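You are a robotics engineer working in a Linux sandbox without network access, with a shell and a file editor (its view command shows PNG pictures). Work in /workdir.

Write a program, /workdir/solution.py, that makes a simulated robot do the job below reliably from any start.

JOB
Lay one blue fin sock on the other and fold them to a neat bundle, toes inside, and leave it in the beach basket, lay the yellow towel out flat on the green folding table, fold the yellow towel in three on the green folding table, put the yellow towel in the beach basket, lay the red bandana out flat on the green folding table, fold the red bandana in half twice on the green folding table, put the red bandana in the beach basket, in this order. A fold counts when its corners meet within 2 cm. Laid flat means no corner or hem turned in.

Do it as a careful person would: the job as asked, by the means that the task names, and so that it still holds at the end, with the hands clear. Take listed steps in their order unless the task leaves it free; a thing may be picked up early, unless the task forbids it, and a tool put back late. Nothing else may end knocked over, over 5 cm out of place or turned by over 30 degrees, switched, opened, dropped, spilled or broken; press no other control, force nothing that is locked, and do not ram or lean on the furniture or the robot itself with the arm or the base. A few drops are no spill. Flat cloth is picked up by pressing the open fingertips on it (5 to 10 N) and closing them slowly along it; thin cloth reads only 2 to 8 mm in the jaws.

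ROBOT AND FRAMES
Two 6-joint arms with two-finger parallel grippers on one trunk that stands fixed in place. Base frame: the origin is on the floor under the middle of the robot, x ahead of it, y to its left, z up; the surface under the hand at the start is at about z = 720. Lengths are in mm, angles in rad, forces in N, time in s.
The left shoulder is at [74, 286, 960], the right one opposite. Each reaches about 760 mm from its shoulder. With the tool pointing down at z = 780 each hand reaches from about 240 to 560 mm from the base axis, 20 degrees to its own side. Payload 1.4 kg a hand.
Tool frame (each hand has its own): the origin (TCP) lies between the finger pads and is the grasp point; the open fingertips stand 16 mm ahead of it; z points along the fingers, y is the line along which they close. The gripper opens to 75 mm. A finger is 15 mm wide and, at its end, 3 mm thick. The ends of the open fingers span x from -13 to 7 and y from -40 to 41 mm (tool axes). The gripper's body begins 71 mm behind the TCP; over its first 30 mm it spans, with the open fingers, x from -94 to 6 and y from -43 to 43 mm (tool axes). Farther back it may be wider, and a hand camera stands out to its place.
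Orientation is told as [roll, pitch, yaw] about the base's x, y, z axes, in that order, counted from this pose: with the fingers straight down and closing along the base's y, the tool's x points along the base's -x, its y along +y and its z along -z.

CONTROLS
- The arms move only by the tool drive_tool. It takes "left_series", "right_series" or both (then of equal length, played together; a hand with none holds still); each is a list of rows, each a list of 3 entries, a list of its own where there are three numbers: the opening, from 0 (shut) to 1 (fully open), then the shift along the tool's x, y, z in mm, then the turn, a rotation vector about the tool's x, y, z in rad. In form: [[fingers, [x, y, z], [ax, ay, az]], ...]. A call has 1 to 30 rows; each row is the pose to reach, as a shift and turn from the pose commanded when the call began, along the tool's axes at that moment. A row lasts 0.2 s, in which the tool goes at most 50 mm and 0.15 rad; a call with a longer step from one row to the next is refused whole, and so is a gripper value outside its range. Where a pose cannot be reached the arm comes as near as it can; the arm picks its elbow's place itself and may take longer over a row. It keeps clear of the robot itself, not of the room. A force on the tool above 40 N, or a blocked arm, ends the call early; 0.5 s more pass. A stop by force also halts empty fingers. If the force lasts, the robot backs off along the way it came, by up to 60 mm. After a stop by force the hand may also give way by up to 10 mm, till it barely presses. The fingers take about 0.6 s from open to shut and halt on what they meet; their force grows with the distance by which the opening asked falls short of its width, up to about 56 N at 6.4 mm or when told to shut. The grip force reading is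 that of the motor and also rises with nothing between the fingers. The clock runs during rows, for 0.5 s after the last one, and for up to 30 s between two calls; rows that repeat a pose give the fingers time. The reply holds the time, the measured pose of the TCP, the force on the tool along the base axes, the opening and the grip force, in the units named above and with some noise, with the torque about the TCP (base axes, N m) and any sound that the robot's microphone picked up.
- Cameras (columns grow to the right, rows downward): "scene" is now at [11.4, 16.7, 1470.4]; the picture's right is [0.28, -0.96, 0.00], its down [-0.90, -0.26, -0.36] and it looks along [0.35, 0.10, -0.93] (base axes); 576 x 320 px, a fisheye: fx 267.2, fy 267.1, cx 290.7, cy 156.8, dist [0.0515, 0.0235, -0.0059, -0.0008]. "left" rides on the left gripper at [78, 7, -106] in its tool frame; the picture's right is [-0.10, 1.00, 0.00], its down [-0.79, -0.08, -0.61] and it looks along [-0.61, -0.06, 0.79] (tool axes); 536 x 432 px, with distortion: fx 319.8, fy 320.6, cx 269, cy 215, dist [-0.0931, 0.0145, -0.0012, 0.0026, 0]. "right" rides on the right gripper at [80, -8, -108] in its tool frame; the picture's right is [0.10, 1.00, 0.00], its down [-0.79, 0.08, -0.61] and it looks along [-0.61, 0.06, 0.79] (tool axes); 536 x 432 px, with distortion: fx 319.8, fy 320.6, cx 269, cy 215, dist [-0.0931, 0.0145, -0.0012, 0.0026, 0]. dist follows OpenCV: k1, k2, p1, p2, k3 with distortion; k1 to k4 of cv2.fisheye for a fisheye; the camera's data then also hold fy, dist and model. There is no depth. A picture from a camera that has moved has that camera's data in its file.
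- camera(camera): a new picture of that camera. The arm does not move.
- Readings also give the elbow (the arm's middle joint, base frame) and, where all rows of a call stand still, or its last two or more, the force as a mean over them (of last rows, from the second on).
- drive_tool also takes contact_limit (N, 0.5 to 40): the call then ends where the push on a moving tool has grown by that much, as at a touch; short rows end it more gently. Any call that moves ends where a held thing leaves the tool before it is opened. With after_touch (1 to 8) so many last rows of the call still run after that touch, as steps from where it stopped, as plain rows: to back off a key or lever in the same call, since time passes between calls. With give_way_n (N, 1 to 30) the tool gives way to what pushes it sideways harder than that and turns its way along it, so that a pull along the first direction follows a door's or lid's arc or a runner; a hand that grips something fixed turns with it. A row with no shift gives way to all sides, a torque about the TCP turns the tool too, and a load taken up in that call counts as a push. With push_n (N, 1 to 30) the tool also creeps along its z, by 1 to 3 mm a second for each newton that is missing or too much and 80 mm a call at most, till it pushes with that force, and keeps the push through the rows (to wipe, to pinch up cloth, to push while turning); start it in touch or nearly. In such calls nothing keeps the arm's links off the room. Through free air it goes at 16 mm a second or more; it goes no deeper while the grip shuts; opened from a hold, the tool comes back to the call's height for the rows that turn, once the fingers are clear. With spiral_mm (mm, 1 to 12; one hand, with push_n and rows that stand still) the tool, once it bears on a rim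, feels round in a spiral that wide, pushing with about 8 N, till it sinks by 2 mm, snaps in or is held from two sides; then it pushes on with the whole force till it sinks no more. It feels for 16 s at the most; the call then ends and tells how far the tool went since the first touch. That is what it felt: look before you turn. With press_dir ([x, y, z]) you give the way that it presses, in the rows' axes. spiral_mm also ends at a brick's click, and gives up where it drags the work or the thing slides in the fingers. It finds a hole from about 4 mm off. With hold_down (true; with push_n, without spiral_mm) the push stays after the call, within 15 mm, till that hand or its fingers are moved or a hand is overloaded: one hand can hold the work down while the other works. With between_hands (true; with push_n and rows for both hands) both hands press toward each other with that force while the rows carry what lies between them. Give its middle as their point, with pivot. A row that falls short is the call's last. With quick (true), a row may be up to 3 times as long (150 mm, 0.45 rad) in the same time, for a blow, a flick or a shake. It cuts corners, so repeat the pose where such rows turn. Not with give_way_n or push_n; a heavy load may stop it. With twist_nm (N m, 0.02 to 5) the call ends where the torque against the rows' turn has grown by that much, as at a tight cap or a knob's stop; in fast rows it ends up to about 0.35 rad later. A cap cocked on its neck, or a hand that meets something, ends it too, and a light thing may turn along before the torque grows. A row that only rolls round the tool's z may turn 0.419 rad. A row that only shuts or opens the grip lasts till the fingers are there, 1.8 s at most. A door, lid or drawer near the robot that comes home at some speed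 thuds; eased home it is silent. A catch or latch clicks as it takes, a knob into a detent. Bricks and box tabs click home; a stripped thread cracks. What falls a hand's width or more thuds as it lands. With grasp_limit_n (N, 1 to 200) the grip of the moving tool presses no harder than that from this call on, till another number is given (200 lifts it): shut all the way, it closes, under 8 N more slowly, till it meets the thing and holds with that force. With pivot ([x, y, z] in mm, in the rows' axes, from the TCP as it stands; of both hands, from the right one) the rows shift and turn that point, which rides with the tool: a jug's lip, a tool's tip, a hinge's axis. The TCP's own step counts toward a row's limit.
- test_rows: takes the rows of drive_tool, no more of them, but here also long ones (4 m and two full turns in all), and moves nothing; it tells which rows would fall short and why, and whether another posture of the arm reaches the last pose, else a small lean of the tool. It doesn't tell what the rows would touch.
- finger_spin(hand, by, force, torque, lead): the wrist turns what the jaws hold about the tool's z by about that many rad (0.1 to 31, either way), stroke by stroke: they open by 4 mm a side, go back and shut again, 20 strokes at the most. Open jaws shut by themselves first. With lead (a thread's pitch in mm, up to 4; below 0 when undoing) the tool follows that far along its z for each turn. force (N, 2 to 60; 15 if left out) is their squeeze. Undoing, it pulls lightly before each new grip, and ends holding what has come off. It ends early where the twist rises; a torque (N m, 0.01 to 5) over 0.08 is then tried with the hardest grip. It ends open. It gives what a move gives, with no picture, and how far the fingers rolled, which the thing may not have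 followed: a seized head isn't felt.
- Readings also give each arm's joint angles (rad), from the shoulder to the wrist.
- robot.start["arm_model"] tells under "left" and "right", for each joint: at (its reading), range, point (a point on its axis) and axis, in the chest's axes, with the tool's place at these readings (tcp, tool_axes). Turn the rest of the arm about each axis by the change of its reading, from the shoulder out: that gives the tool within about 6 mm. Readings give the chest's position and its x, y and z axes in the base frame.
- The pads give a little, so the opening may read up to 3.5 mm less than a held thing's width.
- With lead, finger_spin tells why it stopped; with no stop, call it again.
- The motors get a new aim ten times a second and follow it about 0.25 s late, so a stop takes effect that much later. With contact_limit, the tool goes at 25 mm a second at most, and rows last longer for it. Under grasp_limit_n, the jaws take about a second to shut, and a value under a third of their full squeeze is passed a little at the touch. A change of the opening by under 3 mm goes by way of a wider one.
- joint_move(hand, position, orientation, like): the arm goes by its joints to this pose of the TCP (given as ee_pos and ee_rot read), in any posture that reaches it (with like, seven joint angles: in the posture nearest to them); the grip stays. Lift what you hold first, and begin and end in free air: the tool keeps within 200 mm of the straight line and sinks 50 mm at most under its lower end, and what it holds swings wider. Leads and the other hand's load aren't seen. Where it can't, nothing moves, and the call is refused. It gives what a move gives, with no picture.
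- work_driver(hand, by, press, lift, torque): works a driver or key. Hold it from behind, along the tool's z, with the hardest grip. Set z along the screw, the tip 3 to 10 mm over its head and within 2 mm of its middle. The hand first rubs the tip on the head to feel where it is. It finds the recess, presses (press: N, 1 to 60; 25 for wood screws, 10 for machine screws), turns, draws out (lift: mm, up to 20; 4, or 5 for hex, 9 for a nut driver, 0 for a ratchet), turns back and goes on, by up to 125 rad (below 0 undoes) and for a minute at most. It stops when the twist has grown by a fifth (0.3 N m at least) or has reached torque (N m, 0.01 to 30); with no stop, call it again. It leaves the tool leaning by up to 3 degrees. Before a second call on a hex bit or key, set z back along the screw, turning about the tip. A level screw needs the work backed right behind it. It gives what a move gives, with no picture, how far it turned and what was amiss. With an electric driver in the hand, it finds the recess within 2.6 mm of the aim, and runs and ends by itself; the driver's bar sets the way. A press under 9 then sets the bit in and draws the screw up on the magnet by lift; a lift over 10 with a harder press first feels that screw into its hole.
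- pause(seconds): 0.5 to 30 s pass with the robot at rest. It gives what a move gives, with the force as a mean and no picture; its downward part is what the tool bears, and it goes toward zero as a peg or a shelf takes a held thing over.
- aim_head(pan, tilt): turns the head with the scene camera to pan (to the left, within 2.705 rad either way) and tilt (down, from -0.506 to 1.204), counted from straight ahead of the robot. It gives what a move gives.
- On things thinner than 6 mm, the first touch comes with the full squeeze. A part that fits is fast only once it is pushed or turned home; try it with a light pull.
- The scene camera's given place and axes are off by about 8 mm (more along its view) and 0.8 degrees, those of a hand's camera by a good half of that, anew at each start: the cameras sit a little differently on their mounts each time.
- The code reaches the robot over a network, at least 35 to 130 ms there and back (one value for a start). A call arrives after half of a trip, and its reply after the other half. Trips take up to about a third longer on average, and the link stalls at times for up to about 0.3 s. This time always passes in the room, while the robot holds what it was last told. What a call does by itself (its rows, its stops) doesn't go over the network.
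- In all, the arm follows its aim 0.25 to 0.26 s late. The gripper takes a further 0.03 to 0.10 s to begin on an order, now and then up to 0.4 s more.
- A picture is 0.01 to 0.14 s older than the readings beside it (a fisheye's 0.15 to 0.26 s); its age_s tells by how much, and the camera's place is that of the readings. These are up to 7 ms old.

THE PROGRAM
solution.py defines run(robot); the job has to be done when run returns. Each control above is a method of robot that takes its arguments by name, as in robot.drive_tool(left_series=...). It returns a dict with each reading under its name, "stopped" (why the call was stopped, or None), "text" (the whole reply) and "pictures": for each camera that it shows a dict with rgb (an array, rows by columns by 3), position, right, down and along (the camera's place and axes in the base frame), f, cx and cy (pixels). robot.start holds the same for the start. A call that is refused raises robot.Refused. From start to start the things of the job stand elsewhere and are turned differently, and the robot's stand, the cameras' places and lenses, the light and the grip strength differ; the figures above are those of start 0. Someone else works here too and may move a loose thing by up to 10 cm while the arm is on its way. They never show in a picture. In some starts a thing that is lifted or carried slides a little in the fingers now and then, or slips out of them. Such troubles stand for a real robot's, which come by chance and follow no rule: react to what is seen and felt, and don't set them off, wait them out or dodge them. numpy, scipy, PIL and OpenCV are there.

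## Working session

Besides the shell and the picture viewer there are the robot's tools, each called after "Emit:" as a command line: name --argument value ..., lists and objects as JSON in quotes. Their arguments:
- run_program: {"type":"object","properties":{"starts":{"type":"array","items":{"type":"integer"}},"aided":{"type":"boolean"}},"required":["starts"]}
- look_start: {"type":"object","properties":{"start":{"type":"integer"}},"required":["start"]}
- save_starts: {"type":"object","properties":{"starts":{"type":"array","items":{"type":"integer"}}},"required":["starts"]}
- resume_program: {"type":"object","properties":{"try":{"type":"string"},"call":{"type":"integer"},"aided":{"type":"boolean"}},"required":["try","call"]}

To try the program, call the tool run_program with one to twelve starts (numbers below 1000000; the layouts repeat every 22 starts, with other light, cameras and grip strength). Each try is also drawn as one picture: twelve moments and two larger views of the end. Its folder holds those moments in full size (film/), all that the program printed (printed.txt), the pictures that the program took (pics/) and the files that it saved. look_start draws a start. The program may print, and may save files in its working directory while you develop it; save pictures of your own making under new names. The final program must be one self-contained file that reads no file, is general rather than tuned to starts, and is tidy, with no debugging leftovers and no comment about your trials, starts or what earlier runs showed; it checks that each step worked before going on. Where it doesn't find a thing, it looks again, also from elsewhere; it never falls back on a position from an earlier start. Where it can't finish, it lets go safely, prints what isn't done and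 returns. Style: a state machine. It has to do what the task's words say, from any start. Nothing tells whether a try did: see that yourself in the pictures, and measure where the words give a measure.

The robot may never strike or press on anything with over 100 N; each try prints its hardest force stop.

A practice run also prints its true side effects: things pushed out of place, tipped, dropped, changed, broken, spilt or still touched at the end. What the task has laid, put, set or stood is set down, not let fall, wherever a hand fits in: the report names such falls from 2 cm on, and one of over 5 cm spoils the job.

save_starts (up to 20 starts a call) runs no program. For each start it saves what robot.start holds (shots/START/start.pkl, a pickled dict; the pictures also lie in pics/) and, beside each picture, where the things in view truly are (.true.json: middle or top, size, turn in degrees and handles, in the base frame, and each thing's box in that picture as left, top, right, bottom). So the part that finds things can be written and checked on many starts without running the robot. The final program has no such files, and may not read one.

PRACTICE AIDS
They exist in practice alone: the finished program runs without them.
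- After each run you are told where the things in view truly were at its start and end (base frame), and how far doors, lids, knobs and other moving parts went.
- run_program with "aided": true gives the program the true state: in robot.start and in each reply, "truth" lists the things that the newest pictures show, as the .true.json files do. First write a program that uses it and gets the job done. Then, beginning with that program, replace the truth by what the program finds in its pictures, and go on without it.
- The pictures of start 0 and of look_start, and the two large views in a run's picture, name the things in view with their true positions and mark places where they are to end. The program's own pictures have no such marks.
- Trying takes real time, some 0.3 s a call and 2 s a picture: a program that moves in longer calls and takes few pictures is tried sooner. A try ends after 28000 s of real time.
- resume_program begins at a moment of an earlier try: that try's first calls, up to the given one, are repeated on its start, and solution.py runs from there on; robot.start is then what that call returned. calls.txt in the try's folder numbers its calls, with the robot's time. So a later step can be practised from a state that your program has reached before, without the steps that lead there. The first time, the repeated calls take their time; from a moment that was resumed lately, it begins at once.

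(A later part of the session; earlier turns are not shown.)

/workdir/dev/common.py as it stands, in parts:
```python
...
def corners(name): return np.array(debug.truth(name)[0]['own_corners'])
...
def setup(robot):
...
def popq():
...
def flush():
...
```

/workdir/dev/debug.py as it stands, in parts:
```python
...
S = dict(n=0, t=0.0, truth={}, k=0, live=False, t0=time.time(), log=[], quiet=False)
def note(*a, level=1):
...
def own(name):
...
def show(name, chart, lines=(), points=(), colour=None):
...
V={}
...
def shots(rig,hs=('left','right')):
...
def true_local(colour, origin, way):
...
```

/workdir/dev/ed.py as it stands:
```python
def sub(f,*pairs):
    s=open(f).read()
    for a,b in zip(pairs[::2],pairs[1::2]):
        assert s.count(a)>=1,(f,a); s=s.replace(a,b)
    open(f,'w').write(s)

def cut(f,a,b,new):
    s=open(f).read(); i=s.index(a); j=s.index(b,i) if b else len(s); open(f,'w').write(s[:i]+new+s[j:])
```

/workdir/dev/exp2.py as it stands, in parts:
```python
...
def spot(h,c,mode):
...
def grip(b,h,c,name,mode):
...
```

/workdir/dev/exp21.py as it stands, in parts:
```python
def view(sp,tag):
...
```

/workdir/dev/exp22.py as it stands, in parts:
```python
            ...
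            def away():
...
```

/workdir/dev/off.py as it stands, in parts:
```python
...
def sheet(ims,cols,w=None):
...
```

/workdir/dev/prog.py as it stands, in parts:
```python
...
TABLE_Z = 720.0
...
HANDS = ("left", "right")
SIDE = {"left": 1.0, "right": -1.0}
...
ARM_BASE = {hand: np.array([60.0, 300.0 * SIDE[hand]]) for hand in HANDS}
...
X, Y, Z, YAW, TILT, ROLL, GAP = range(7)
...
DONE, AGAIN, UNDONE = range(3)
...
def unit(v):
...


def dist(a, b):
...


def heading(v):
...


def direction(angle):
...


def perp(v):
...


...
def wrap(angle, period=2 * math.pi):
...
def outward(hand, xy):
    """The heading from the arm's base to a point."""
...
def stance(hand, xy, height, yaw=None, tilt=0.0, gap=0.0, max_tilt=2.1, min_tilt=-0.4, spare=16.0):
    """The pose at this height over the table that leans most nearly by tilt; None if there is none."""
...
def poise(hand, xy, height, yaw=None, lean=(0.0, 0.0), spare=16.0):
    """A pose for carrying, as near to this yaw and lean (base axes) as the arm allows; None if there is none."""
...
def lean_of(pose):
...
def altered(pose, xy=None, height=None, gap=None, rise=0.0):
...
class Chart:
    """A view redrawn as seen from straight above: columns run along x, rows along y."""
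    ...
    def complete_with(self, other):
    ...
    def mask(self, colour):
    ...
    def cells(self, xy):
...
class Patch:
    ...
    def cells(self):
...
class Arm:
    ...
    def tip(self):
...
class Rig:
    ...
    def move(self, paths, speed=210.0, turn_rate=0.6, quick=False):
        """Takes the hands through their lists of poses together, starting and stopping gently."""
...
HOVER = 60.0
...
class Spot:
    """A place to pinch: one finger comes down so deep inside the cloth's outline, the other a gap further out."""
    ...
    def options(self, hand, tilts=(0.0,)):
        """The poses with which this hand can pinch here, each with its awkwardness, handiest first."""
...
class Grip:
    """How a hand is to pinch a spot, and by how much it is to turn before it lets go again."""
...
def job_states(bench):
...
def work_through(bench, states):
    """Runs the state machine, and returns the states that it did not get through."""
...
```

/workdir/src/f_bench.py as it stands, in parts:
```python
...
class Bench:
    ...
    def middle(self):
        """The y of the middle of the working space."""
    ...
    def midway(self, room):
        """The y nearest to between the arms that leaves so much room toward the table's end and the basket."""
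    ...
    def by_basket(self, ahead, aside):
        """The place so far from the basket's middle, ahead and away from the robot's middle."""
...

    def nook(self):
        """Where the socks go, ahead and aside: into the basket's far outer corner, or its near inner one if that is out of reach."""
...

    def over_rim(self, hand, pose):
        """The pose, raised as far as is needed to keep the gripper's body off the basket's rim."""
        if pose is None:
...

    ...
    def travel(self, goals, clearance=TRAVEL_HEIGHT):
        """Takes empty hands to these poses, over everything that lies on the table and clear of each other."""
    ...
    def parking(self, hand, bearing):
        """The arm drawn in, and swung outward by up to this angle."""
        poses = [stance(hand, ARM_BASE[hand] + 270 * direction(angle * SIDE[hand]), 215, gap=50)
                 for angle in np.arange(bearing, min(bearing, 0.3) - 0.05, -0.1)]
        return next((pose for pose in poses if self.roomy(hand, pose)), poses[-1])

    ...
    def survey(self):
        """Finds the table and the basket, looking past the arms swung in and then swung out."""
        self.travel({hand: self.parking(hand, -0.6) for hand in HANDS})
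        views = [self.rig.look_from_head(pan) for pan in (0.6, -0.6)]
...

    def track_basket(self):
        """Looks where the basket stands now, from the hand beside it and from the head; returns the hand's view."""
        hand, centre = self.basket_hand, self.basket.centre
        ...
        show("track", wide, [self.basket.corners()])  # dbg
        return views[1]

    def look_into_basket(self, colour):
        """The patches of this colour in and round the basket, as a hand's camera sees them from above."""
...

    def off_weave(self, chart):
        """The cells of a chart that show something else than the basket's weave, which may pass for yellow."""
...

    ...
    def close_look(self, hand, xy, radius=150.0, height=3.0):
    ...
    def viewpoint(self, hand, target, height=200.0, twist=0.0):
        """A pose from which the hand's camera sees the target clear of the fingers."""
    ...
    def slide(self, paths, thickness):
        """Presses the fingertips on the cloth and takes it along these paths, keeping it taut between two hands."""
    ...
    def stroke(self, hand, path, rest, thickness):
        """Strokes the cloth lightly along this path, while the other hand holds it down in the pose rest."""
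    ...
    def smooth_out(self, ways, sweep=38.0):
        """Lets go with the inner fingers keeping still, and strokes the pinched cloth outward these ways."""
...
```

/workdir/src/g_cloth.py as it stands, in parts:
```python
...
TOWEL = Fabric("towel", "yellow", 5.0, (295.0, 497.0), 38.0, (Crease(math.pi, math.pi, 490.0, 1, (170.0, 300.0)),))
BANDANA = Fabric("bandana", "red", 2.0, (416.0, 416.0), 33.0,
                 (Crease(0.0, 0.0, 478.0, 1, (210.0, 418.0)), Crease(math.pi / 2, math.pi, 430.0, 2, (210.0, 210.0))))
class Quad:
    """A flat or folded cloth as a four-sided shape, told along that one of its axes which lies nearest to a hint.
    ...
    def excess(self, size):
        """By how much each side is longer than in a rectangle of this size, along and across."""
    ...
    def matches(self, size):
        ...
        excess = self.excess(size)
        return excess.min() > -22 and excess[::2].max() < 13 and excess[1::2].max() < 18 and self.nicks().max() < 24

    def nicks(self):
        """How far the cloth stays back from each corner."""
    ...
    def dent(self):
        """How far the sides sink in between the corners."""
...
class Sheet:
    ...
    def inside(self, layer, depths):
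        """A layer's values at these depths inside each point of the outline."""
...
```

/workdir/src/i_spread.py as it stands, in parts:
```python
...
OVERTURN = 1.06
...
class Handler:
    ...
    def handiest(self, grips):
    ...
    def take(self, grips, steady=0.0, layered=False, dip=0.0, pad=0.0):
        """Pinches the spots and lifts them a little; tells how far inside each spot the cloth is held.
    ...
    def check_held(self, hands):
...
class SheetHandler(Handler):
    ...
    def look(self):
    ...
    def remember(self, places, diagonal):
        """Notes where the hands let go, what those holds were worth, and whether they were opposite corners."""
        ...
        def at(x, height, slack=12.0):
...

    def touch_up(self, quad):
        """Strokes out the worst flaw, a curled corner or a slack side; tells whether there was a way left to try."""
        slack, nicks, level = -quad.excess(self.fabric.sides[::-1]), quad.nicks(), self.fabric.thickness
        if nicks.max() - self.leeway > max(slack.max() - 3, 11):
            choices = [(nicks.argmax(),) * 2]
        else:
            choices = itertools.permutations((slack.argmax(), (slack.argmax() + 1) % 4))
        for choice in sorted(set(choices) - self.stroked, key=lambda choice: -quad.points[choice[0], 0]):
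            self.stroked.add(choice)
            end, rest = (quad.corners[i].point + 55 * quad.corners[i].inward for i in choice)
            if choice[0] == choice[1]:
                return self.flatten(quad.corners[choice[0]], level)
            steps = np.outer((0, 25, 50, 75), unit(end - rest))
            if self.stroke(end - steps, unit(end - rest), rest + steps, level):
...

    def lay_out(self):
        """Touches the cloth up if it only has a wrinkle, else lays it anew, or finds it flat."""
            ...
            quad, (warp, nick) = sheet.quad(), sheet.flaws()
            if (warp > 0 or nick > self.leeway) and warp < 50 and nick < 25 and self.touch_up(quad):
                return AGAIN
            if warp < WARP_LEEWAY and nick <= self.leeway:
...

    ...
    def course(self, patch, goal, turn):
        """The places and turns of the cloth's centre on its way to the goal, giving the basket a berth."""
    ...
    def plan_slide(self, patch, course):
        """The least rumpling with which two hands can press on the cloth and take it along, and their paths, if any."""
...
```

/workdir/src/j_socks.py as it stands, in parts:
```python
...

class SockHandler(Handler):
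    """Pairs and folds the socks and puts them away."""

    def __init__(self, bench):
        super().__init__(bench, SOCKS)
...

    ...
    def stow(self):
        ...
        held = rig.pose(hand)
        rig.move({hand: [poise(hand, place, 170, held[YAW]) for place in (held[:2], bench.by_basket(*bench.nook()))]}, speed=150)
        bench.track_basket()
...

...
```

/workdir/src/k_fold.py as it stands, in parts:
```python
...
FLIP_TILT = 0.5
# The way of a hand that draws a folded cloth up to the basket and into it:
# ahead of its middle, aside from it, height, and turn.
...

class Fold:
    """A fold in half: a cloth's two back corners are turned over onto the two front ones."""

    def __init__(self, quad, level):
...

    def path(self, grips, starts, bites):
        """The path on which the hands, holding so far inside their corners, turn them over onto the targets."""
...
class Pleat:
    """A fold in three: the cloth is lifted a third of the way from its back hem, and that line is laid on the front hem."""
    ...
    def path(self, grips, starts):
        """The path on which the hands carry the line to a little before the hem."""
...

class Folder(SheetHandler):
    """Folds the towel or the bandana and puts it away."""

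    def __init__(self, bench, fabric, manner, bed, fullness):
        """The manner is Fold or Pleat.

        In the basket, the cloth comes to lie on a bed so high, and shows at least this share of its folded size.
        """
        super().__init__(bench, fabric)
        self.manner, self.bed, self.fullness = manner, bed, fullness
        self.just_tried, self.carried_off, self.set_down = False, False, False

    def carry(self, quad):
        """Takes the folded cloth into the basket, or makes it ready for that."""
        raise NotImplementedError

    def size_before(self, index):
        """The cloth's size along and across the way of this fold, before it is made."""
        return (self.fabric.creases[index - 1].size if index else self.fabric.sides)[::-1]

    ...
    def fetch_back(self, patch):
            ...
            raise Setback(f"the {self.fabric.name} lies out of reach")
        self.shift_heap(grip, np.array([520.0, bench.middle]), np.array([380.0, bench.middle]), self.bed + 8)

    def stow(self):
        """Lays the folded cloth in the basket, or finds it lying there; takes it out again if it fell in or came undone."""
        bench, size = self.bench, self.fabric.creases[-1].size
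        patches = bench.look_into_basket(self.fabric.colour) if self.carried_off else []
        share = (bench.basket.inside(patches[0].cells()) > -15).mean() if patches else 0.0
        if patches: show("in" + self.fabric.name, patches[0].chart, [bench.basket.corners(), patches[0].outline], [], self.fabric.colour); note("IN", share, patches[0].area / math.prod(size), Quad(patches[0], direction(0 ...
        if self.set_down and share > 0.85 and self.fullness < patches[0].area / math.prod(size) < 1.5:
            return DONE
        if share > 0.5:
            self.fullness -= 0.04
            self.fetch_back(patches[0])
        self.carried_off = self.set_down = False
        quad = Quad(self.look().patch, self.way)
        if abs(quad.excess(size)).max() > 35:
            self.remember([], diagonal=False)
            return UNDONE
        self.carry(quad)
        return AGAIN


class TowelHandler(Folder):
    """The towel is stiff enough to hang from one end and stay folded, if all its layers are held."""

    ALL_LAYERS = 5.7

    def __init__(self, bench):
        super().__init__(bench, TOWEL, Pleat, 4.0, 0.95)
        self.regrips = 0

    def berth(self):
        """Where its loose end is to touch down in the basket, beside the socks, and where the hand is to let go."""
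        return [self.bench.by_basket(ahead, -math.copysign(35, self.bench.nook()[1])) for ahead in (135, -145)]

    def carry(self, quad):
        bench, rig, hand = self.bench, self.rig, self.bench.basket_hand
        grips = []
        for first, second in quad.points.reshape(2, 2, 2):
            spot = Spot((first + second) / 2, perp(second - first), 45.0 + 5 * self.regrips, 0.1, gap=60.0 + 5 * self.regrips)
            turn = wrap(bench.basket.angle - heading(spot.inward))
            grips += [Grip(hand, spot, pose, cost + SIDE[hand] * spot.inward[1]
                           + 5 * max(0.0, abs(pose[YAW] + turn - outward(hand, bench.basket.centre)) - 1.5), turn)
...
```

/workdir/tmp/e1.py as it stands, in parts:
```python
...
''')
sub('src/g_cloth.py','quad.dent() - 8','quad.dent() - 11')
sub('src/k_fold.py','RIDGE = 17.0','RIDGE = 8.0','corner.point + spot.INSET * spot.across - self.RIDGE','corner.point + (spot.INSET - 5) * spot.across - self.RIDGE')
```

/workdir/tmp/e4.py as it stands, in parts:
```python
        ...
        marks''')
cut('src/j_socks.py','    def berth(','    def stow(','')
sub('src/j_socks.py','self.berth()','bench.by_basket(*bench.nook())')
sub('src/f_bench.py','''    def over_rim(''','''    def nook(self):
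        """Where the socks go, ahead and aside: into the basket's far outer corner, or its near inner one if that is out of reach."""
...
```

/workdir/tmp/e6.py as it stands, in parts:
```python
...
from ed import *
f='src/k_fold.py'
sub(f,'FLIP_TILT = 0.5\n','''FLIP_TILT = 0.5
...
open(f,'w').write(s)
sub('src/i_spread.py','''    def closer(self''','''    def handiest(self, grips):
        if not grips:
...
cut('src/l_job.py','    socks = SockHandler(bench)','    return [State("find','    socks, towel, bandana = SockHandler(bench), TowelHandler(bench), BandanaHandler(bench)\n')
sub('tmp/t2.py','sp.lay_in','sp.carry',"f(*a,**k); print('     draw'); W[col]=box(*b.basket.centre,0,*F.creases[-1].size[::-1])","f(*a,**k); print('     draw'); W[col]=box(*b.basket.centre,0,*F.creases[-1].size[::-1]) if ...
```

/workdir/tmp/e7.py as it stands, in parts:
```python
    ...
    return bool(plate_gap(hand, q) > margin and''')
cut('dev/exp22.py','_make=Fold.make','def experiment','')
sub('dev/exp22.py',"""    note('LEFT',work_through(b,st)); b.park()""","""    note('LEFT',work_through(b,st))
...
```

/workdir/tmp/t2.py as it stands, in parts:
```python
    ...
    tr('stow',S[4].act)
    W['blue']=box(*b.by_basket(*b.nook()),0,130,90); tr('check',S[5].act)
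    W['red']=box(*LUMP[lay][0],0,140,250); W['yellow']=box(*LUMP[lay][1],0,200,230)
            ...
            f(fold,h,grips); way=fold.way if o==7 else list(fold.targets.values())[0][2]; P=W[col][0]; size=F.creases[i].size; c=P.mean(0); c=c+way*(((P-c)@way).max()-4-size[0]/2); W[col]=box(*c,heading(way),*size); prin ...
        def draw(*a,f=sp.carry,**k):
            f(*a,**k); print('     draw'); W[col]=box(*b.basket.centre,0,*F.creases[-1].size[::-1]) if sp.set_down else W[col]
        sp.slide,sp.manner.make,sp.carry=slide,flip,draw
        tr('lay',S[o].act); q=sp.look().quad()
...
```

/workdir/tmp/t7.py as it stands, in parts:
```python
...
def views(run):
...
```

```bash
cd /workdir && cat > tmp/e.py <<'E'
import sys; sys.path.insert(0,'dev')
from ed import *
f='src/f_bench.py'
cut(f,'    def nook(self):','    def over_rim','')
sub(f,'''                 for angle in np.arange(bearing, min(bearing, 0.3) - 0.05, -0.1)]''','''                 for angle in np.arange(bearing, 0.25, -0.1)]''',
'''looking past the arms swung in and then swung out."""
        self.travel({hand: self.parking(hand, -0.6) for hand in HANDS})''','''looking past the arms stretched ahead and then swung out."""
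        self.travel({hand: stance(hand, (530, 145 * SIDE[hand]), 175, gap=50) for hand in HANDS})''',
'''from the hand beside it and from the head; returns the hand's view."""''','''from the head and from the hand beside it, and returns these views."""''',
'''        return views[1]
''','''        return views
''')
cut(f,'    def look_into_basket','    def off_weave','''    def look_into_basket(self, colour, ahead):
        """The patches of this colour in and round the basket, as seen from above the place so far ahead of its middle."""
        hand, centre, place = self.basket_hand, self.basket.centre, self.by_basket(ahead, 0)
        poses = (self.viewpoint(hand, place + back * unit(ARM_BASE[hand] - place), height)
                 for back in sorted(range(-100, 300, 20), key=abs) for height in (340.0, 300.0, 260.0))
        self.travel({hand: self.over_rim(hand, next((pose for pose in poses if pose is not None), None))})
        wide, chart = (Chart(view, centre - 330, centre + 330, 2.0, 18.0) for view in self.track_basket())
        chart.complete_with(wide)
        return chart.patches(colour, 2000, self.off_weave(chart) & (self.table.inside(chart.grid) > -10))

''')
f='src/j_socks.py'
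sub(f,'*bench.nook()','*NOOK','bench.look_into_basket(self.fabric.colour)','bench.look_into_basket(self.fabric.colour, NOOK[0] / 2)')
sub(f,'\n\n\nclass SockHandler','''
# Where the socks go: so far ahead of the basket's middle, and aside from it.
NOOK = (128.0, -66.0)


class SockHandler''')
f='src/g_cloth.py'
sub(f,'''        return excess.min() > -22 and excess[::2].max() < 13 and excess[1::2].max() < 18 and self.nicks().max() < 24''',
'''        return (excess.min() > -22 and excess[::2].max() < 13 and excess[1::2].max() < 18
                and self.nicks().max() < 24 and self.dent() < 19)''')
f='src/i_spread.py'
cut(f,'    def touch_up','    def lay_out','''    def touch_up(self, quad):
        """Strokes the slackest side out toward one of its ends; tells whether there was an end left to try."""
        side = quad.excess(self.fabric.sides[::-1]).argmin()
        choices = set(itertools.permutations((side, (side + 1) % 4))) - self.stroked
        for choice in sorted(choices, key=lambda choice: -quad.points[choice[0], 0]):
            self.stroked.add(choice)
            end, rest = (quad.corners[i].point + 55 * quad.corners[i].inward for i in choice)
            steps = np.outer((0, 25, 50, 75), unit(end - rest))
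            if self.stroke(end - steps, unit(end - rest), rest + steps, self.fabric.thickness):
                return True
        return False

''')
sub(f,'''            if (warp > 0 or nick > self.leeway) and warp < 50 and nick < 25 and self.touch_up(quad):
''','''            second, worst = np.sort(-quad.excess(self.fabric.sides[::-1]))[2:]
            if 14 < worst < 45 and second < 22 and nick < self.leeway + 4 and len(self.stroked) < 2 and self.touch_up(quad):
''')
f='src/k_fold.py'
cut(f,'# The way of a hand that draws','\n\nclass Fold:','''# The way of a hand that draws a folded cloth up to the basket and across it: aside from its middle, height and lean.
DRAW_UP = ((-275, 22, 0.0), (-212, 97, 0.4))
DRAW_IN = ((-120, 97, 0.4), (40, 85, 0.4), (133, 62, 0.4), (120, 46, 0.35), (105, 22, 0.3))
''')
cut(f,'class Folder(','    def size_before','''class Folder(SheetHandler):
    """Folds the towel or the bandana and puts it away."""

    def __init__(self, bench, fabric, manner, lane, bed):
        """The manner is Fold or Pleat. The cloth is drawn into the basket so far ahead of its middle, onto a bed so high."""
        super().__init__(bench, fabric)
        self.manner, self.lane, self.bed = manner, lane, bed
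        self.just_tried, self.carried_off, self.set_down = False, False, False

    def lead(self, quad):
        """The spot by which the folded cloth is drawn."""
        raise NotImplementedError

    def take_lead(self, grip):
        """Pinches that spot, and tells whether all layers are held."""
        raise NotImplementedError

''')
cut(f,'    def stow(self):',None,'''    def stow(self):
        """Lays the folded cloth in the basket, or finds it lying there; takes it out again if it fell in or came undone."""
        bench, size = self.bench, self.fabric.creases[-1].size
        patches = bench.look_into_basket(self.fabric.colour, self.lane) if self.carried_off else []
        share = (bench.basket.inside(patches[0].cells()) > -15).mean() if patches else 0.0
        if patches: show("in" + self.fabric.name, patches[0].chart, [bench.basket.corners(), patches[0].outline], [], self.fabric.colour); note("IN", share, patches[0].area / math.prod(size), Quad(patches[0], direction(0)).sides.round(), true_local(self.fabric.colour, bench.basket.centre, bench.basket.axes[0]))  # dbg
        if self.set_down and share > 0.85 and 0.7 < patches[0].area / math.prod(size) < 1.45:
            return DONE
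        if share > 0.5:
            self.fetch_back(patches[0])
        self.carried_off = self.set_down = False
        quad = Quad(self.look().patch, self.way, 45.0)
        if abs(quad.excess(size)).max() > 35:
            self.remember([], diagonal=False)
            return UNDONE
        note("READY", quad.patch.centre, heading(quad.way), quad.sides.round(), true_local(self.fabric.colour, quad.points[1], quad.way))  # dbg
        if not self.line_up(quad.patch, self.lead(quad)):
            self.draw_in(self.lead(quad))
        return AGAIN

    def line_up(self, patch, lead):
        """Slides the cloth before its lane, with the lead toward the basket; tells whether that was needed and possible."""
        bench = self.bench
        entry, bearing = bench.by_basket(self.lane, -100), heading(-lead.inward)
        goal = np.array([np.clip(entry[0], bench.near + self.fabric.creases[-1].size[0] - 55, 520), bench.midway(215)])
        turn = wrap(heading(entry - goal) - bearing)
        if abs(turn) < 0.22 and abs(wrap(heading(entry - patch.centre) - heading(entry - goal))) < 0.15 or self.slides > (abs(turn) > 0.4):
            return False
        self.slides += 1
        if not self.plan_slide(patch, self.course(patch, (goal + patch.centre) / 2, 0.55 * OVERTURN * turn))[1]:
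            return False
        self.slide(patch, goal, turn)
        return True

    def draw_in(self, lead):
        """Pinches the lead and draws the cloth over the rim, since it would fall open if it hung."""
        bench, rig, hand = self.bench, self.rig, self.bench.basket_hand
        square = wrap(bench.basket.angle - SIDE[hand] * math.pi / 2 - heading(lead.inward))
        end_bearing = outward(hand, bench.by_basket(self.lane, DRAW_IN[-1][0])) - square
        if not self.take_lead(self.handiest([Grip(hand, lead, pose, cost + max(0.0, abs(pose[YAW] - end_bearing) - 1.5))
                                             for cost, pose in lead.options(hand)])):
            return
        held = rig.pose(hand)
        self.carried_off = True

        def poses(marks):
            return [bench.over_rim(hand, poise(hand, bench.by_basket(self.lane, aside), max(height, self.bed + 16),
                                               held[YAW] + square, (0.0, SIDE[hand] * lean))) for aside, height, lean in marks]

        start = (held[:2] - bench.basket.centre) @ bench.basket.axes[1] * SIDE[hand]
        approach = [mark for mark in DRAW_UP if mark[0] > start + 30]
        rig.move({hand: [altered(held, height=max(held[Z] - TABLE_Z, 22 if approach else 80))] + poses(approach)}, speed=100)
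        self.check_held([hand])
        bench.track_basket()
        note("stow", square, held[:4], [p[[0, 1, 2, 3]].round(1) for p in poses(DRAW_IN)[-3:]], lean_of(poses(DRAW_IN)[-1]))  # dbg
        rig.move({hand: poses(DRAW_IN)}, speed=100)
        self.check_held([hand])
        shots(rig, [hand]); note("DRAWN", true_local(self.fabric.colour, bench.basket.centre, bench.basket.axes[0]))  # dbg
        across = perp(direction(rig.pose(hand)[YAW]))
        bench.smooth_out({hand: across * np.sign(across[1] * SIDE[hand])}, sweep=0)
        self.set_down = True


class TowelHandler(Folder):
    """The folded towel is drawn by the middle of one end."""

    ALL_LAYERS = (5.7, 11.9)

    def __init__(self, bench):
        super().__init__(bench, TOWEL, Pleat, -75.0, 4.0)
        self.regrips = 0

    def lead(self, quad):
        first, second = min(quad.points.reshape(2, 2, 2), key=lambda end: dist(end.mean(0), self.bench.basket.centre))
        return Spot((first + second) / 2, perp(second - first), 45.0, 0.1, gap=60.0 + 4 * self.regrips)

    def take_lead(self, grip):
        rig, hand = self.rig, grip.hand
        self.take({hand: grip}, 1.0, dip=V.get("dip", 0.16) + 0.04 * self.regrips)
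        held = rig.pose(hand)
        w0 = rig.arms[hand].width  # dbg
        rig.move({hand: altered(held, held[:2] + 10 * grip.spot.inward, HOVER)}, speed=110)
        chart = self.bench.close_look(hand, grip.spot.point); L = [chart.at(chart.mask("green"), grip.spot.point + d * grip.spot.inward + np.arange(-50, 51)[:, None] * perp(grip.spot.inward)).mean() for d in (5, 12, 20, 28, 36)]; note("LAYERS", w0, rig.arms[hand].width, L, [p.round() for p in own("yellow") - rig.arms[hand].tip() if dist(p, 0) < 200]); show("layers", chart, [], [grip.spot.point], "yellow")  # dbg
        if self.ALL_LAYERS[0] < rig.arms[hand].width < self.ALL_LAYERS[1] or self.regrips == 2:
            self.regrips = 0
            return True
        self.regrips += 1
        rig.move({hand: held}, speed=110)
        self.bench.smooth_out({hand: -grip.spot.inward}, sweep=30)
        return False


class BandanaHandler(Folder):
    """The folded bandana is drawn by the corner where its creases meet."""

    def __init__(self, bench):
        super().__init__(bench, BANDANA, Fold, -40.0, 22.0)

    def lead(self, quad):
        return quad.corners[0 if self.bench.basket_hand == "left" else 3]

    def take_lead(self, grip):
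        self.take({grip.hand: grip}, 0.5, dip=0.04)
        return True
''')
sub('dev/exp22.py','*b.nook()','*NOOK')
sub('tmp/t2.py','*b.nook()','*NOOK','f=sp.carry','f=sp.draw_in','sp.carry=','sp.draw_in=')
E
python3 tmp/e.py; python3 dev/build.py dev/exp28.py; cat dev/build.py; grep -n "V\b\|^def " dev/debug.py dev/common.py 2>/dev/null | head -40; timeout 500 python3 tmp/t2.py 13 4 2>&1 | tail -120
```

```text
"""build.py [exp file] -> solution.py with debugging (and dev/prog.py);  build.py final -> clean solution.py"""
import sys, glob, re
src = '\n\n'.join(open(f).read().rstrip('\n') + '\n' for f in sorted(glob.glob('/workdir/src/*.py')))
open('/workdir/dev/prog.py', 'w').write(src)
if len(sys.argv) > 1:
    if sys.argv[1] == 'final':
        out = ''.join(l for l in src.splitlines(True) if not l.rstrip().endswith('# dbg'))
    else:
        out = "import os\nos.environ['OMP_NUM_THREADS']=os.environ['OPENBLAS_NUM_THREADS']='1'\nimport sys; sys.path.insert(0,'/workdir/dev')\n" + src + '\n\n' + open('/workdir/dev/common.py').read() + open(sys.argv[1]).read()
    compile(out, 'solution.py', 'exec'); open('/workdir/solution.py', 'w').write(out)
dev/debug.py:5:def note(*a, level=1):
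dev/debug.py:13:def draw(chart, lines=(), points=(), size=None, text=''):
dev/debug.py:27:def own(name):
dev/debug.py:30:def nearest(name, p):
dev/debug.py:34:def lowest(name, rig):
dev/debug.py:37:def show(name, chart, lines=(), points=(), colour=None):
dev/debug.py:43:def truth(name):
dev/debug.py:57:            if time.time() - S['t0'] > V.get('real', 1e9) or os.path.exists('/workdir/dev/STOP'): raise TimeoutError('out of real time')
dev/debug.py:70:V={}
dev/debug.py:72:def shots(rig,hs=('left','right')):
dev/debug.py:73:    if V.get('shots'):
dev/debug.py:75:def true_state(colour, points=None):
dev/debug.py:81:def true_local(colour, origin, way):
dev/common.py:3:def corners(name): return np.array(debug.truth(name)[0]['own_corners'])
dev/common.py:4:def snap(b,name,pan=0.0):
dev/common.py:6:def setup(robot):
dev/common.py:16:def toss(b,xy,to=None,h=None,z=0):
dev/common.py:20:def run(robot):
dev/common.py:25:def letgo(b):
dev/common.py:31:def quad(s):
dev/common.py:33:def choice(P,i,j,share,twist=-0.5,bite=33.):
dev/common.py:36:def report(sp,tag):
dev/common.py:40:def photo(b,xy):
dev/common.py:42:def popq():
dev/common.py:46:V.update(stretch=0,over=0,H=103,slack=8,bump=0.4,t0=0.5,low=7,sweep=35,bite1=(33,45),bite2=(44,56),steady=1,shots=1)
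dev/common.py:47:def top(sp,tag):
dev/common.py:50:def flush():
dev/common.py:54:def squeeze(rig,s):
layout 13 -25.0
   stack 1 1s
   shift [ 0. -0.]
   stack 0 0s
   toes 1 0s
   cuffs 1 0s
   toes 0 0s
   cuffs 0 0s
   stow 0 0s
   check 0 0s
   room 1 0s
   -> [ 274. -464.]
   room 0 0s
   lay 0 0s
   draw True 0s
     slide [474.   3.] 1.57 [465.   0.] 0.86
   fold the towel in three 1 3s
     slide [459.   8.] 0.71 [465.  -0.] 0.71
   fold the towel in three 1 3s
     slide [500.   0.] 0.0 [490.   0.] 0.0
   fold the towel in three 1 1s
     flip
   fold the towel in three 1 1s
   fold the towel in three 0 0s
     draw
   put the towel in the basket 1 0s
     draw
   put the towel in the basket 1 0s
     draw
   put the towel in the basket 1 1s
   put the towel in the basket 0 0s
   again SETBACK the towel is not in view @['stow', 'look', 'find'] 1s
   lay 0 0s
   draw True 0s
     slide [485.   7.] 0.0 [478.   0.] 0.0
   fold the bandana in half 1 2s
     flip
   fold the bandana in half 1 1s
   fold the bandana in half 0 0s
     slide [420.   0.] 1.57 [430.   0.] 1.57
   fold the bandana in half again 1 1s
     flip
   fold the bandana in half again 1 6s
   fold the bandana in half again 0 0s
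     slide [409.   0.] -0.79 [399.  -0.] -0.79
   put the bandana in the basket 1 1s
     draw
   put the bandana in the basket 1 1s
   put the bandana in the basket 0 0s
   again SETBACK the bandana is not in view @['stow', 'look', 'find'] 1s
layout 4 4.463440988491698
   stack 1 1s
   shift [ 0. -0.]
   stack 0 0s
   toes 1 0s
   cuffs 1 0s
   toes 0 0s
   cuffs 0 0s
   stow 0 0s
   check 0 0s
   room 1 0s
   -> [610. 444.]
   room 0 0s
   lay 0 0s
   draw True 0s
     slide [475.  -1.] 1.57 [465.   4.] 0.86
   fold the towel in three 1 3s
     slide [461.  -9.] 0.71 [465.  -0.] 0.39
   fold the towel in three 1 4s
     slide [500.  -0.] 0.32 [490.  -0.] 0.32
   fold the towel in three 1 2s
     flip
   fold the towel in three 1 1s
   fold the towel in three 0 0s
     slide [494.   0.] 0.0 [484.  -0.] 0.0
   put the towel in the basket 1 1s
     draw
   put the towel in the basket 1 0s
     draw
   put the towel in the basket 1 0s
     draw
   put the towel in the basket 1 1s
   put the towel in the basket 0 0s
   again SETBACK the towel is not in view @['stow', 'look', 'find'] 1s
   lay 0 0s
   draw True 0s
     slide [488.  -1.] 0.0 [478.  -0.] 0.0
   fold the bandana in half 1 1s
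     flip
   fold the bandana in half 1 1s
   fold the bandana in half 0 0s
     slide [420.   0.] 1.57 [430.   0.] 1.57
   fold the bandana in half again 1 1s
     flip
   fold the bandana in half again 1 6s
   fold the bandana in half again 0 0s
     slide [520.   0.] -0.76 [510.   0.] -0.76
   put the bandana in the basket 1 1s
     draw
   put the bandana in the basket 1 1s
   put the bandana in the basket 0 0s
   again SETBACK the bandana is not in view @['stow', 'look', 'find'] 1s
```

```bash
cd /workdir && cat > dev/exp32.py <<'E'
def experiment(robot):
    V.update(popq()); b=setup(robot); S=job_states(b); sp=S[7].act.__self__
    if V.get('slide'):
        q=Quad(sp.look().patch,direction(0)); note('T0',true_local('yellow',q.points[1],q.way)); sp.slide(q.patch,np.array([490.,0]),0.0)
    work_through(b,S[9:10]); flush()
E
sed -n 40,46p dev/common.py; python3 dev/build.py dev/exp32.py; echo "dict(slide=1)" > dev/queue.txt; cat dev/ev; cat dev/rows.py
```

```text
def photo(b,xy):
    h='left' if xy[1]>0 else 'right'; b.park([OTHER[h]]); b.travel({h:b.viewpoint(h,np.array(xy[:2]),150)}); b.rig.snapshot(h)
def popq():
    import json
    L=open('/workdir/dev/queue.txt').read().split('\n'); open('/workdir/dev/queue.txt','w').write('\n'.join(L[1:])); open('variant.txt','w').write(L[0]); return eval('dict('+L[0]+')')
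from debug import PICS
V.update(stretch=0,over=0,H=103,slack=8,bump=0.4,t0=0.5,low=7,sweep=35,bite1=(33,45),bite2=(44,56),steady=1,shots=1)
#!/bin/sh
# ev RUN start regex
grep -E "$3" /workdir/runs/$1_start$2/${F:-log}.txt | W=${W:-170} /workdir/dev/lg | sed -E 's/ [0-9]+s\]/]/; s/bandana //; s/\.00//g'
import cv2,numpy as np,glob,sys
cv2.imwrite('/workdir/tmp/a.png',np.vstack([cv2.imread(f) for r in sys.argv[1:] for f in sorted(glob.glob(f'/workdir/runs/{r}_*/row*.png'))]))
```

Emit:
resume_program --try "063_start7" --call 179 --aided true

```text
start 7: the program ran to its end; ended at 370 s after 58 calls; force stops 0; side effects: none; picture: runs/081_start7/film.png
truly, at the start (base frame, mm): beach basket top [476.0, -513.0, 724.0], turned -88.0 degrees; blue fin sock middle [430.0, -24.0, 723.0], its own corners (two of the hem, then the upper outer ends) [[279.0, 84.0, 726.0], [393.0, -100.0, 722.0], [616.0, -83.0, 723.0], [606.0, -8.0, 726.0]], the middle of its top edge [409.0, -3.0, 722.0], 100% lying open; blue fin sock middle [425.0, -201.0, 723.0], its own corners (two of the hem, then the upper outer ends) [[304.0, -59.0, 726.0], [370.0, -265.0, 722.0], [591.0, -303.0, 723.0], [599.0, -228.0, 726.0]], the middle of its top edge [409.0, -175.0, 722.0], 100% lying open; yellow towel middle [428.0, 295.0, 743.0], its own corners [[371.0, 310.0, 723.0], [415.0, 423.0, 725.0], [483.0, 387.0, 731.0], [349.0, 160.0, 756.0]], 24% lying open; green folding table top [550.0, -90.0, 720.0], turned -90.0 degrees; red bandana middle [726.0, 331.0, 750.0], its own corners [[748.0, 333.0, 721.0], [645.0, 210.0, 721.0], [787.0, 319.0, 723.0], [783.0, 450.0, 721.0]], 15% lying open
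truly, at the end (base frame, mm): beach basket top [476.0, -516.0, 724.0], turned -88.0 degrees; blue fin sock middle [618.0, -586.0, 765.0], its own corners (two of the hem, then the upper outer ends) [[659.0, -607.0, 725.0], [544.0, -588.0, 740.0], [640.0, -614.0, 736.0], [617.0, -607.0, 767.0]], the middle of its top edge [600.0, -565.0, 792.0], 34% lying open; blue fin sock middle [607.0, -593.0, 740.0], its own corners (two of the hem, then the upper outer ends) [[635.0, -597.0, 725.0], [555.0, -598.0, 725.0], [632.0, -644.0, 726.0], [642.0, -579.0, 729.0]], the middle of its top edge [616.0, -566.0, 750.0], 29% lying open; yellow towel middle [404.0, -533.0, 737.0], its own corners [[329.0, -659.0, 747.0], [307.0, -385.0, 734.0], [486.0, -392.0, 733.0], [478.0, -660.0, 784.0]], 33% lying open; green folding table top [550.0, -90.0, 720.0], turned -90.0 degrees; red bandana middle [726.0, 331.0, 750.0], its own corners [[748.0, 333.0, 721.0], [645.0, 210.0, 721.0], [787.0, 319.0, 723.0], [783.0, 450.0, 721.0]], 15% lying open; beach basket middle [476.0, -516.0, 740.0], turned -88.0 degrees
```

```bash
cd /workdir; W=230 dev/ev 081 7 . ; python3 dev/rows.py 081
```

```text
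[2] anchor left True [0.96 -0.03 0 ]
[3] anchor right True [-0.24 0.46 -1.01]
[15] T0 T [[-175 10 9] [-189 300 3] [-11 303 6] [-12 8 24]] top 26
[15] slide [293.99 13.01] [490 0] 0 5200 [[338 113 534 100] [354 -95 550 -108]]
[24] READY [463.95 3.6 ] 0.08 [183 300 185 301] T [[-178 11 9] [-182 305 3] [1 301 5] [-6 5 14]] top 27
[24] slide [463.95 3.6 ] [395.42 0 ] -0.07 5200 [[404 64 340 64] [420 -104 344 -104]]
[33] READY [415.44 0.25] -0 [180 302 182 302] T [[-178 14 9] [-177 306 3] [0 301 6] [-8 5 19]] top 25
[40] PINCH towel 0 0.04 [[416 -132] 0.0 0.0 9.6 7.9 #0:74]
[43] LAYERS 7.90 7.40 [1.0 0.7326732673267327 0.3069306930693069 0.15841584158415842 0.04950495049504951] [[-61 -44 -17] [68 -33 15]]
[48] basket 3.31 3.53 [3 3] -0.02
[48] stow 0.04 [416.11 -91.7 780 -0.01] [[402.9 -656  782  0 ] [402.5 -643  766  0 ] [402 -628 742 0]] [-0 -0.3]
[51] DRAWN T [[-148 -132 28] [-161 145 16] [17 131 14] [-14 -131 64]] top 66
[58] basket 6.11 6.49 [0 3] 0
[58] IN 1 0.95 [158 287 176 277] T [[-149 -134 27] [-162 141 14] [17 128 13] [0 -139 64]] top 69
[58] STATE put the towel in the basket DONE
[58] real 156.13
```

View /workdir/tmp/a.png

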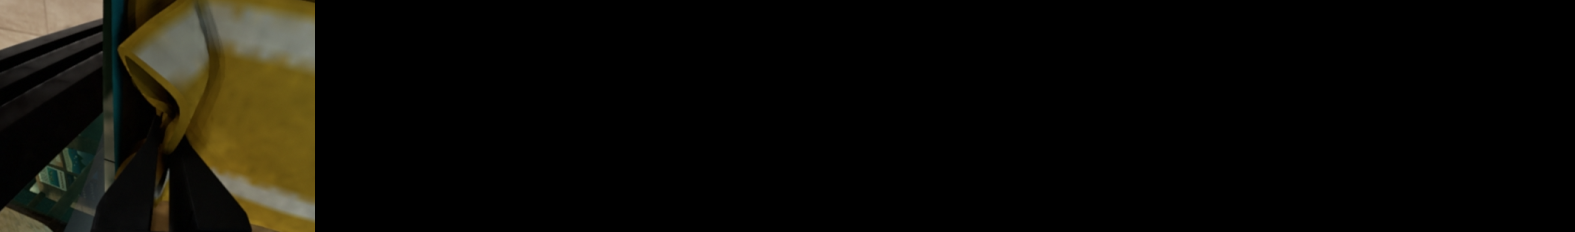

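```bash
cd /workdir && ls runs/081_start7 runs/081_start7/pics | tr '\n' ' '; python3 -c "
import sys; sys.path.insert(0,'dev')
from off import *
r='runs/081_start7/'
P=sorted(glob.glob(r+'pics/*right.png'))
sheet([cv2.imread(p) for p in P[-4:]]+[cv2.imread(p) for p in sorted(glob.glob(r+'film/*.png'))[-2:]],3,520)"
```

```text
runs/081_start7: calls.txt dbg film film.png full.txt log.txt meta pics printed.txt row058.png solution.py variant.txt  runs/081_start7/pics: 214_scene.json 214_scene.png 220_scene.json 220_scene.png 223_scene.json 223_scene.png 226_scene.json 226_scene.png 229_scene.json 229_scene.png 239_scene.json 239_scene.png 248_scene.json 248_scene.png 251_right.json 251_right.png 258_right.json 258_right.png 263_scene.json 263_scene.png 264_right.json 264_right.png 267_right.json 267_right.png 273_scene.json 273_scene.png 274_right.json 274_right.png 
```

View /workdir/tmp/a.png

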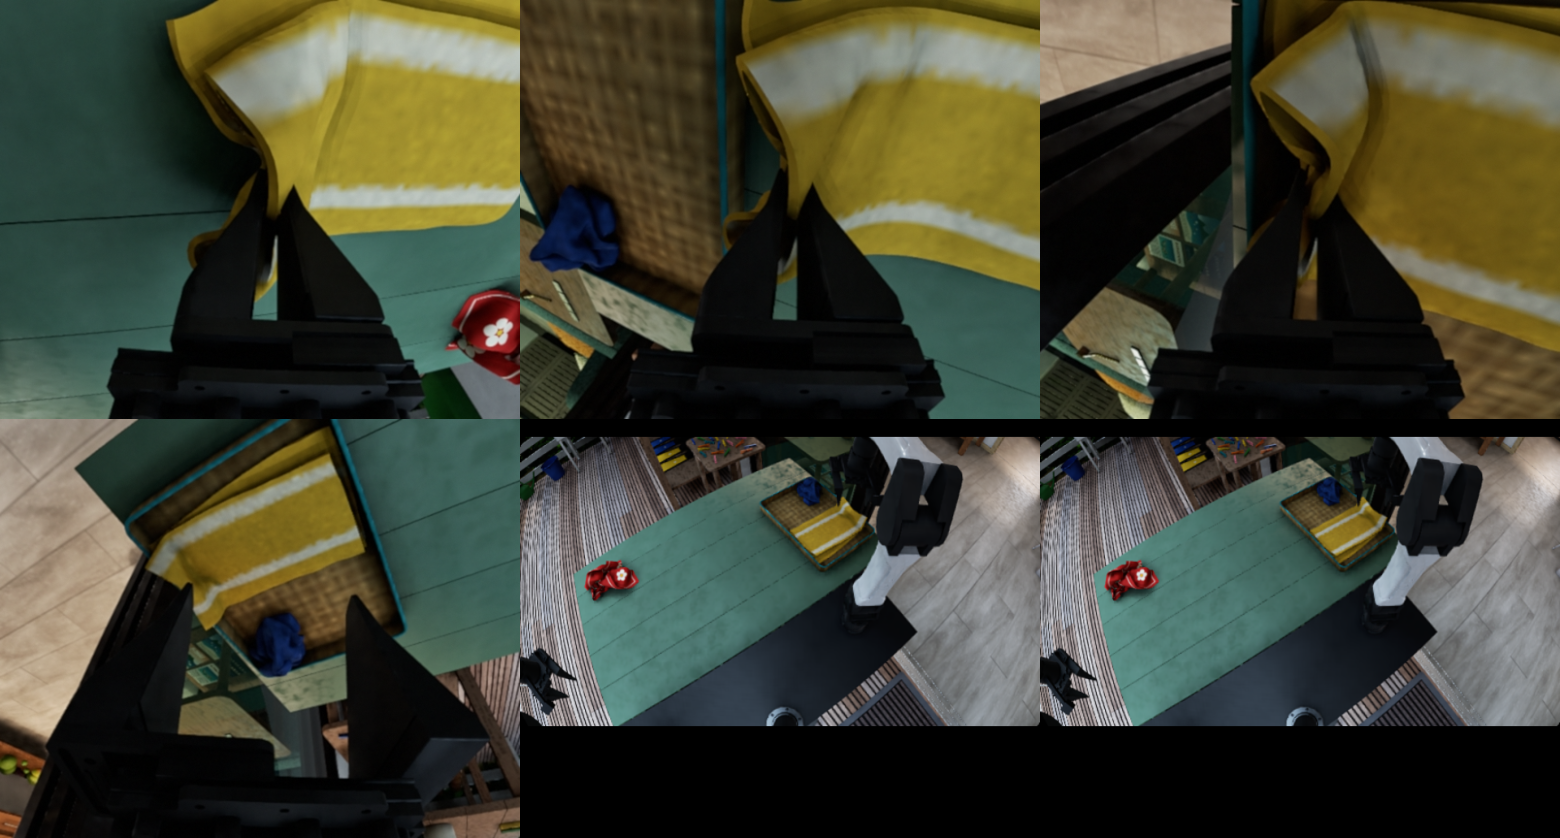

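```bash
cd /workdir && cat > tmp/e.py <<'E'
import sys; sys.path.insert(0,'dev')
from ed import *
f='src/k_fold.py'
sub(f,'''    def __init__(self, bench, fabric, manner, lane, bed):
        """The manner is Fold or Pleat. The cloth is drawn into the basket so far ahead of its middle, onto a bed so high."""''',
'''    def __init__(self, bench, fabric, manner, lane, lining):
        """The manner is Fold or Pleat. The cloth is drawn into the basket so far ahead of its middle, onto a lining so thick."""''',
'self.manner, self.lane, self.bed = manner, lane, bed','self.manner, self.lane, self.lining = manner, lane, lining',
'self.bed + 8','self.lining + 12',
'''            return [bench.over_rim(hand, poise(hand, bench.by_basket(self.lane, aside), max(height, self.bed + 16),
                                               held[YAW] + square, (0.0, SIDE[hand] * lean))) for aside, height, lean in marks]
''','''            return [bench.over_rim(hand, poise(hand, bench.by_basket(self.lane, aside - lining), min(height + lining, 97),
                                               held[YAW] + square, (0.0, SIDE[hand] * lean))) for aside, height, lean in marks]
''','def poses(marks):','def poses(marks, lining=0.0):','rig.move({hand: poses(DRAW_IN)}','rig.move({hand: poses(DRAW_IN, self.lining)}',
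'Pleat, -75.0, 4.0','Pleat, -75.0, 0.0','Fold, -40.0, 22.0','Fold, -40.0, 15.0',
'''        self.slide(patch, goal, turn)
        return True''','''        self.slide(patch, goal + 15 * unit(goal - patch.centre), turn)
        return True''','V.get("dip", 0.16)','0.16')
E
python3 tmp/e.py; python3 dev/build.py dev/exp22.py; timeout 500 python3 tmp/t2.py 0 1 3 5 2>&1 | grep -E "layout|SETBACK|put|Error"; ls dev/cache; rm -f dev/STOP dev/cache/35.pkl; echo "{'all':dict(real=4500,do='TB',shots=0),35:dict(do='STB'),2:dict(do='STB'),39:dict(do='STB'),23:dict(do='STB')}" > dev/plan.txt; sed -n 1,24p dev/common.py
```

```text
layout 0 -18.0
   put the towel in the basket 1 1s
   put the towel in the basket 1 0s
   put the towel in the basket 1 0s
   put the towel in the basket 1 1s
   put the towel in the basket 0 0s
   again SETBACK the towel is not in view @['stow', 'look', 'find'] 1s
   put the bandana in the basket 1 1s
   put the bandana in the basket 1 1s
   put the bandana in the basket 0 0s
   again SETBACK the bandana is not in view @['stow', 'look', 'find'] 1s
layout 1 68.0
   put the towel in the basket 1 0s
   put the towel in the basket 1 0s
   put the towel in the basket 1 1s
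   put the towel in the basket 0 0s
   again SETBACK the towel is not in view @['stow', 'look', 'find'] 1s
   put the bandana in the basket 1 1s
   put the bandana in the basket 1 1s
   put the bandana in the basket 0 0s
   again SETBACK the bandana is not in view @['stow', 'look', 'find'] 1s
layout 3 -25.0
   put the towel in the basket 1 0s
   put the towel in the basket 1 0s
   put the towel in the basket 1 1s
   put the towel in the basket 0 0s
   again SETBACK the towel is not in view @['stow', 'look', 'find'] 1s
   put the bandana in the basket 1 1s
   put the bandana in the basket 1 1s
   put the bandana in the basket 0 0s
   again SETBACK the bandana is not in view @['stow', 'look', 'find'] 1s
layout 5 0.0
   put the towel in the basket 1 0s
   put the towel in the basket 1 0s
   put the towel in the basket 1 1s
   put the towel in the basket 0 0s
   again SETBACK the towel is not in view @['stow', 'look', 'find'] 1s
   put the bandana in the basket 1 1s
   put the bandana in the basket 1 1s
   put the bandana in the basket 0 0s
   again SETBACK the bandana is not in view @['stow', 'look', 'find'] 1s
0.pkl
1.pkl
10.pkl
11.pkl
12.pkl
14.pkl
16.pkl
18.pkl
2.pkl
20.pkl
23.pkl
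3.pkl
39.pkl
4.pkl
5.pkl
6.pkl
7.pkl
8.pkl
import debug, traceback, pickle
START=int(os.getcwd().split('start')[-1].split('_')[0]) if 'start' in os.getcwd() else -1
def corners(name): return np.array(debug.truth(name)[0]['own_corners'])
def snap(b,name,pan=0.0):
    c=b.overview(pan); show(name,c,[],[np.array(t['own_corners']) for k in('yellow','red','blue') for t in debug.truth(k) or []]); return c
def setup(robot):
    b=Bench(Rig(robot)); f=f'/workdir/dev/cache/{START}.pkl'
    if os.path.exists(f):
        b.rig.mounts,E,b.table,b.basket=pickle.load(open(f,'rb')); b.table=Rect(*b.table); b.basket=Rect(*b.basket)
        for h,a in b.rig.arms.items(): a.errors=E[h]; a.resync()
        b.park()
    else:
        b.survey(); b.calibrate(); b.survey()
        pickle.dump((b.rig.mounts,{h:a.errors for h,a in b.rig.arms.items()},*[(r.centre,r.angle,r.size) for r in (b.table,b.basket)]),open(f,'wb'))
    return b
def toss(b,xy,to=None,h=None,z=0):
    to=b.basket.centre-[70,0] if to is None else to
    h=h or ('right' if b.basket.centre[1]<0 else 'left'); p=stance(h,xy,z,gap=60); b.travel({h:altered(p,height=60)}); b.rig.move({h:altered(p,height=z-6)},speed=120); b.rig.play({h:[altered(p,height=z-6,gap=0)]})
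    q=stance(h,to,250); b.rig.move({h:[altered(p,height=250,gap=0),q,stance(h,to,60)]},speed=240); b.rig.move({h:altered(b.rig.pose(h),gap=60)})
def run(robot):
    robot=debug.Proxy(robot)
    try: experiment(robot)
    except Exception: note(traceback.format_exc()[-600:].replace('\n',' | ').replace('  ','').replace('^','').replace('~',''))
    note('real',debug.time.time()-debug.S['t0'])
```

```bash
cd /workdir && sed -i 's/b.by_basket(\*NOOK))/b.by_basket(*(NOOK if dist(b.by_basket(130,70),ARM_BASE[b.basket_hand])>640 else (130,70))))/' dev/exp22.py && python3 dev/build.py dev/exp22.py && grep -n "toss(b,c" dev/exp22.py | cut -c1-80; df -h /workdir | tail -1
```

```text
11:                c=p.chart.grid[p.chart.depth(p.mask)>25]; c=c[c[:,0]<590]; to
/dev/vda        252G  9.7G   72G  12% /
```

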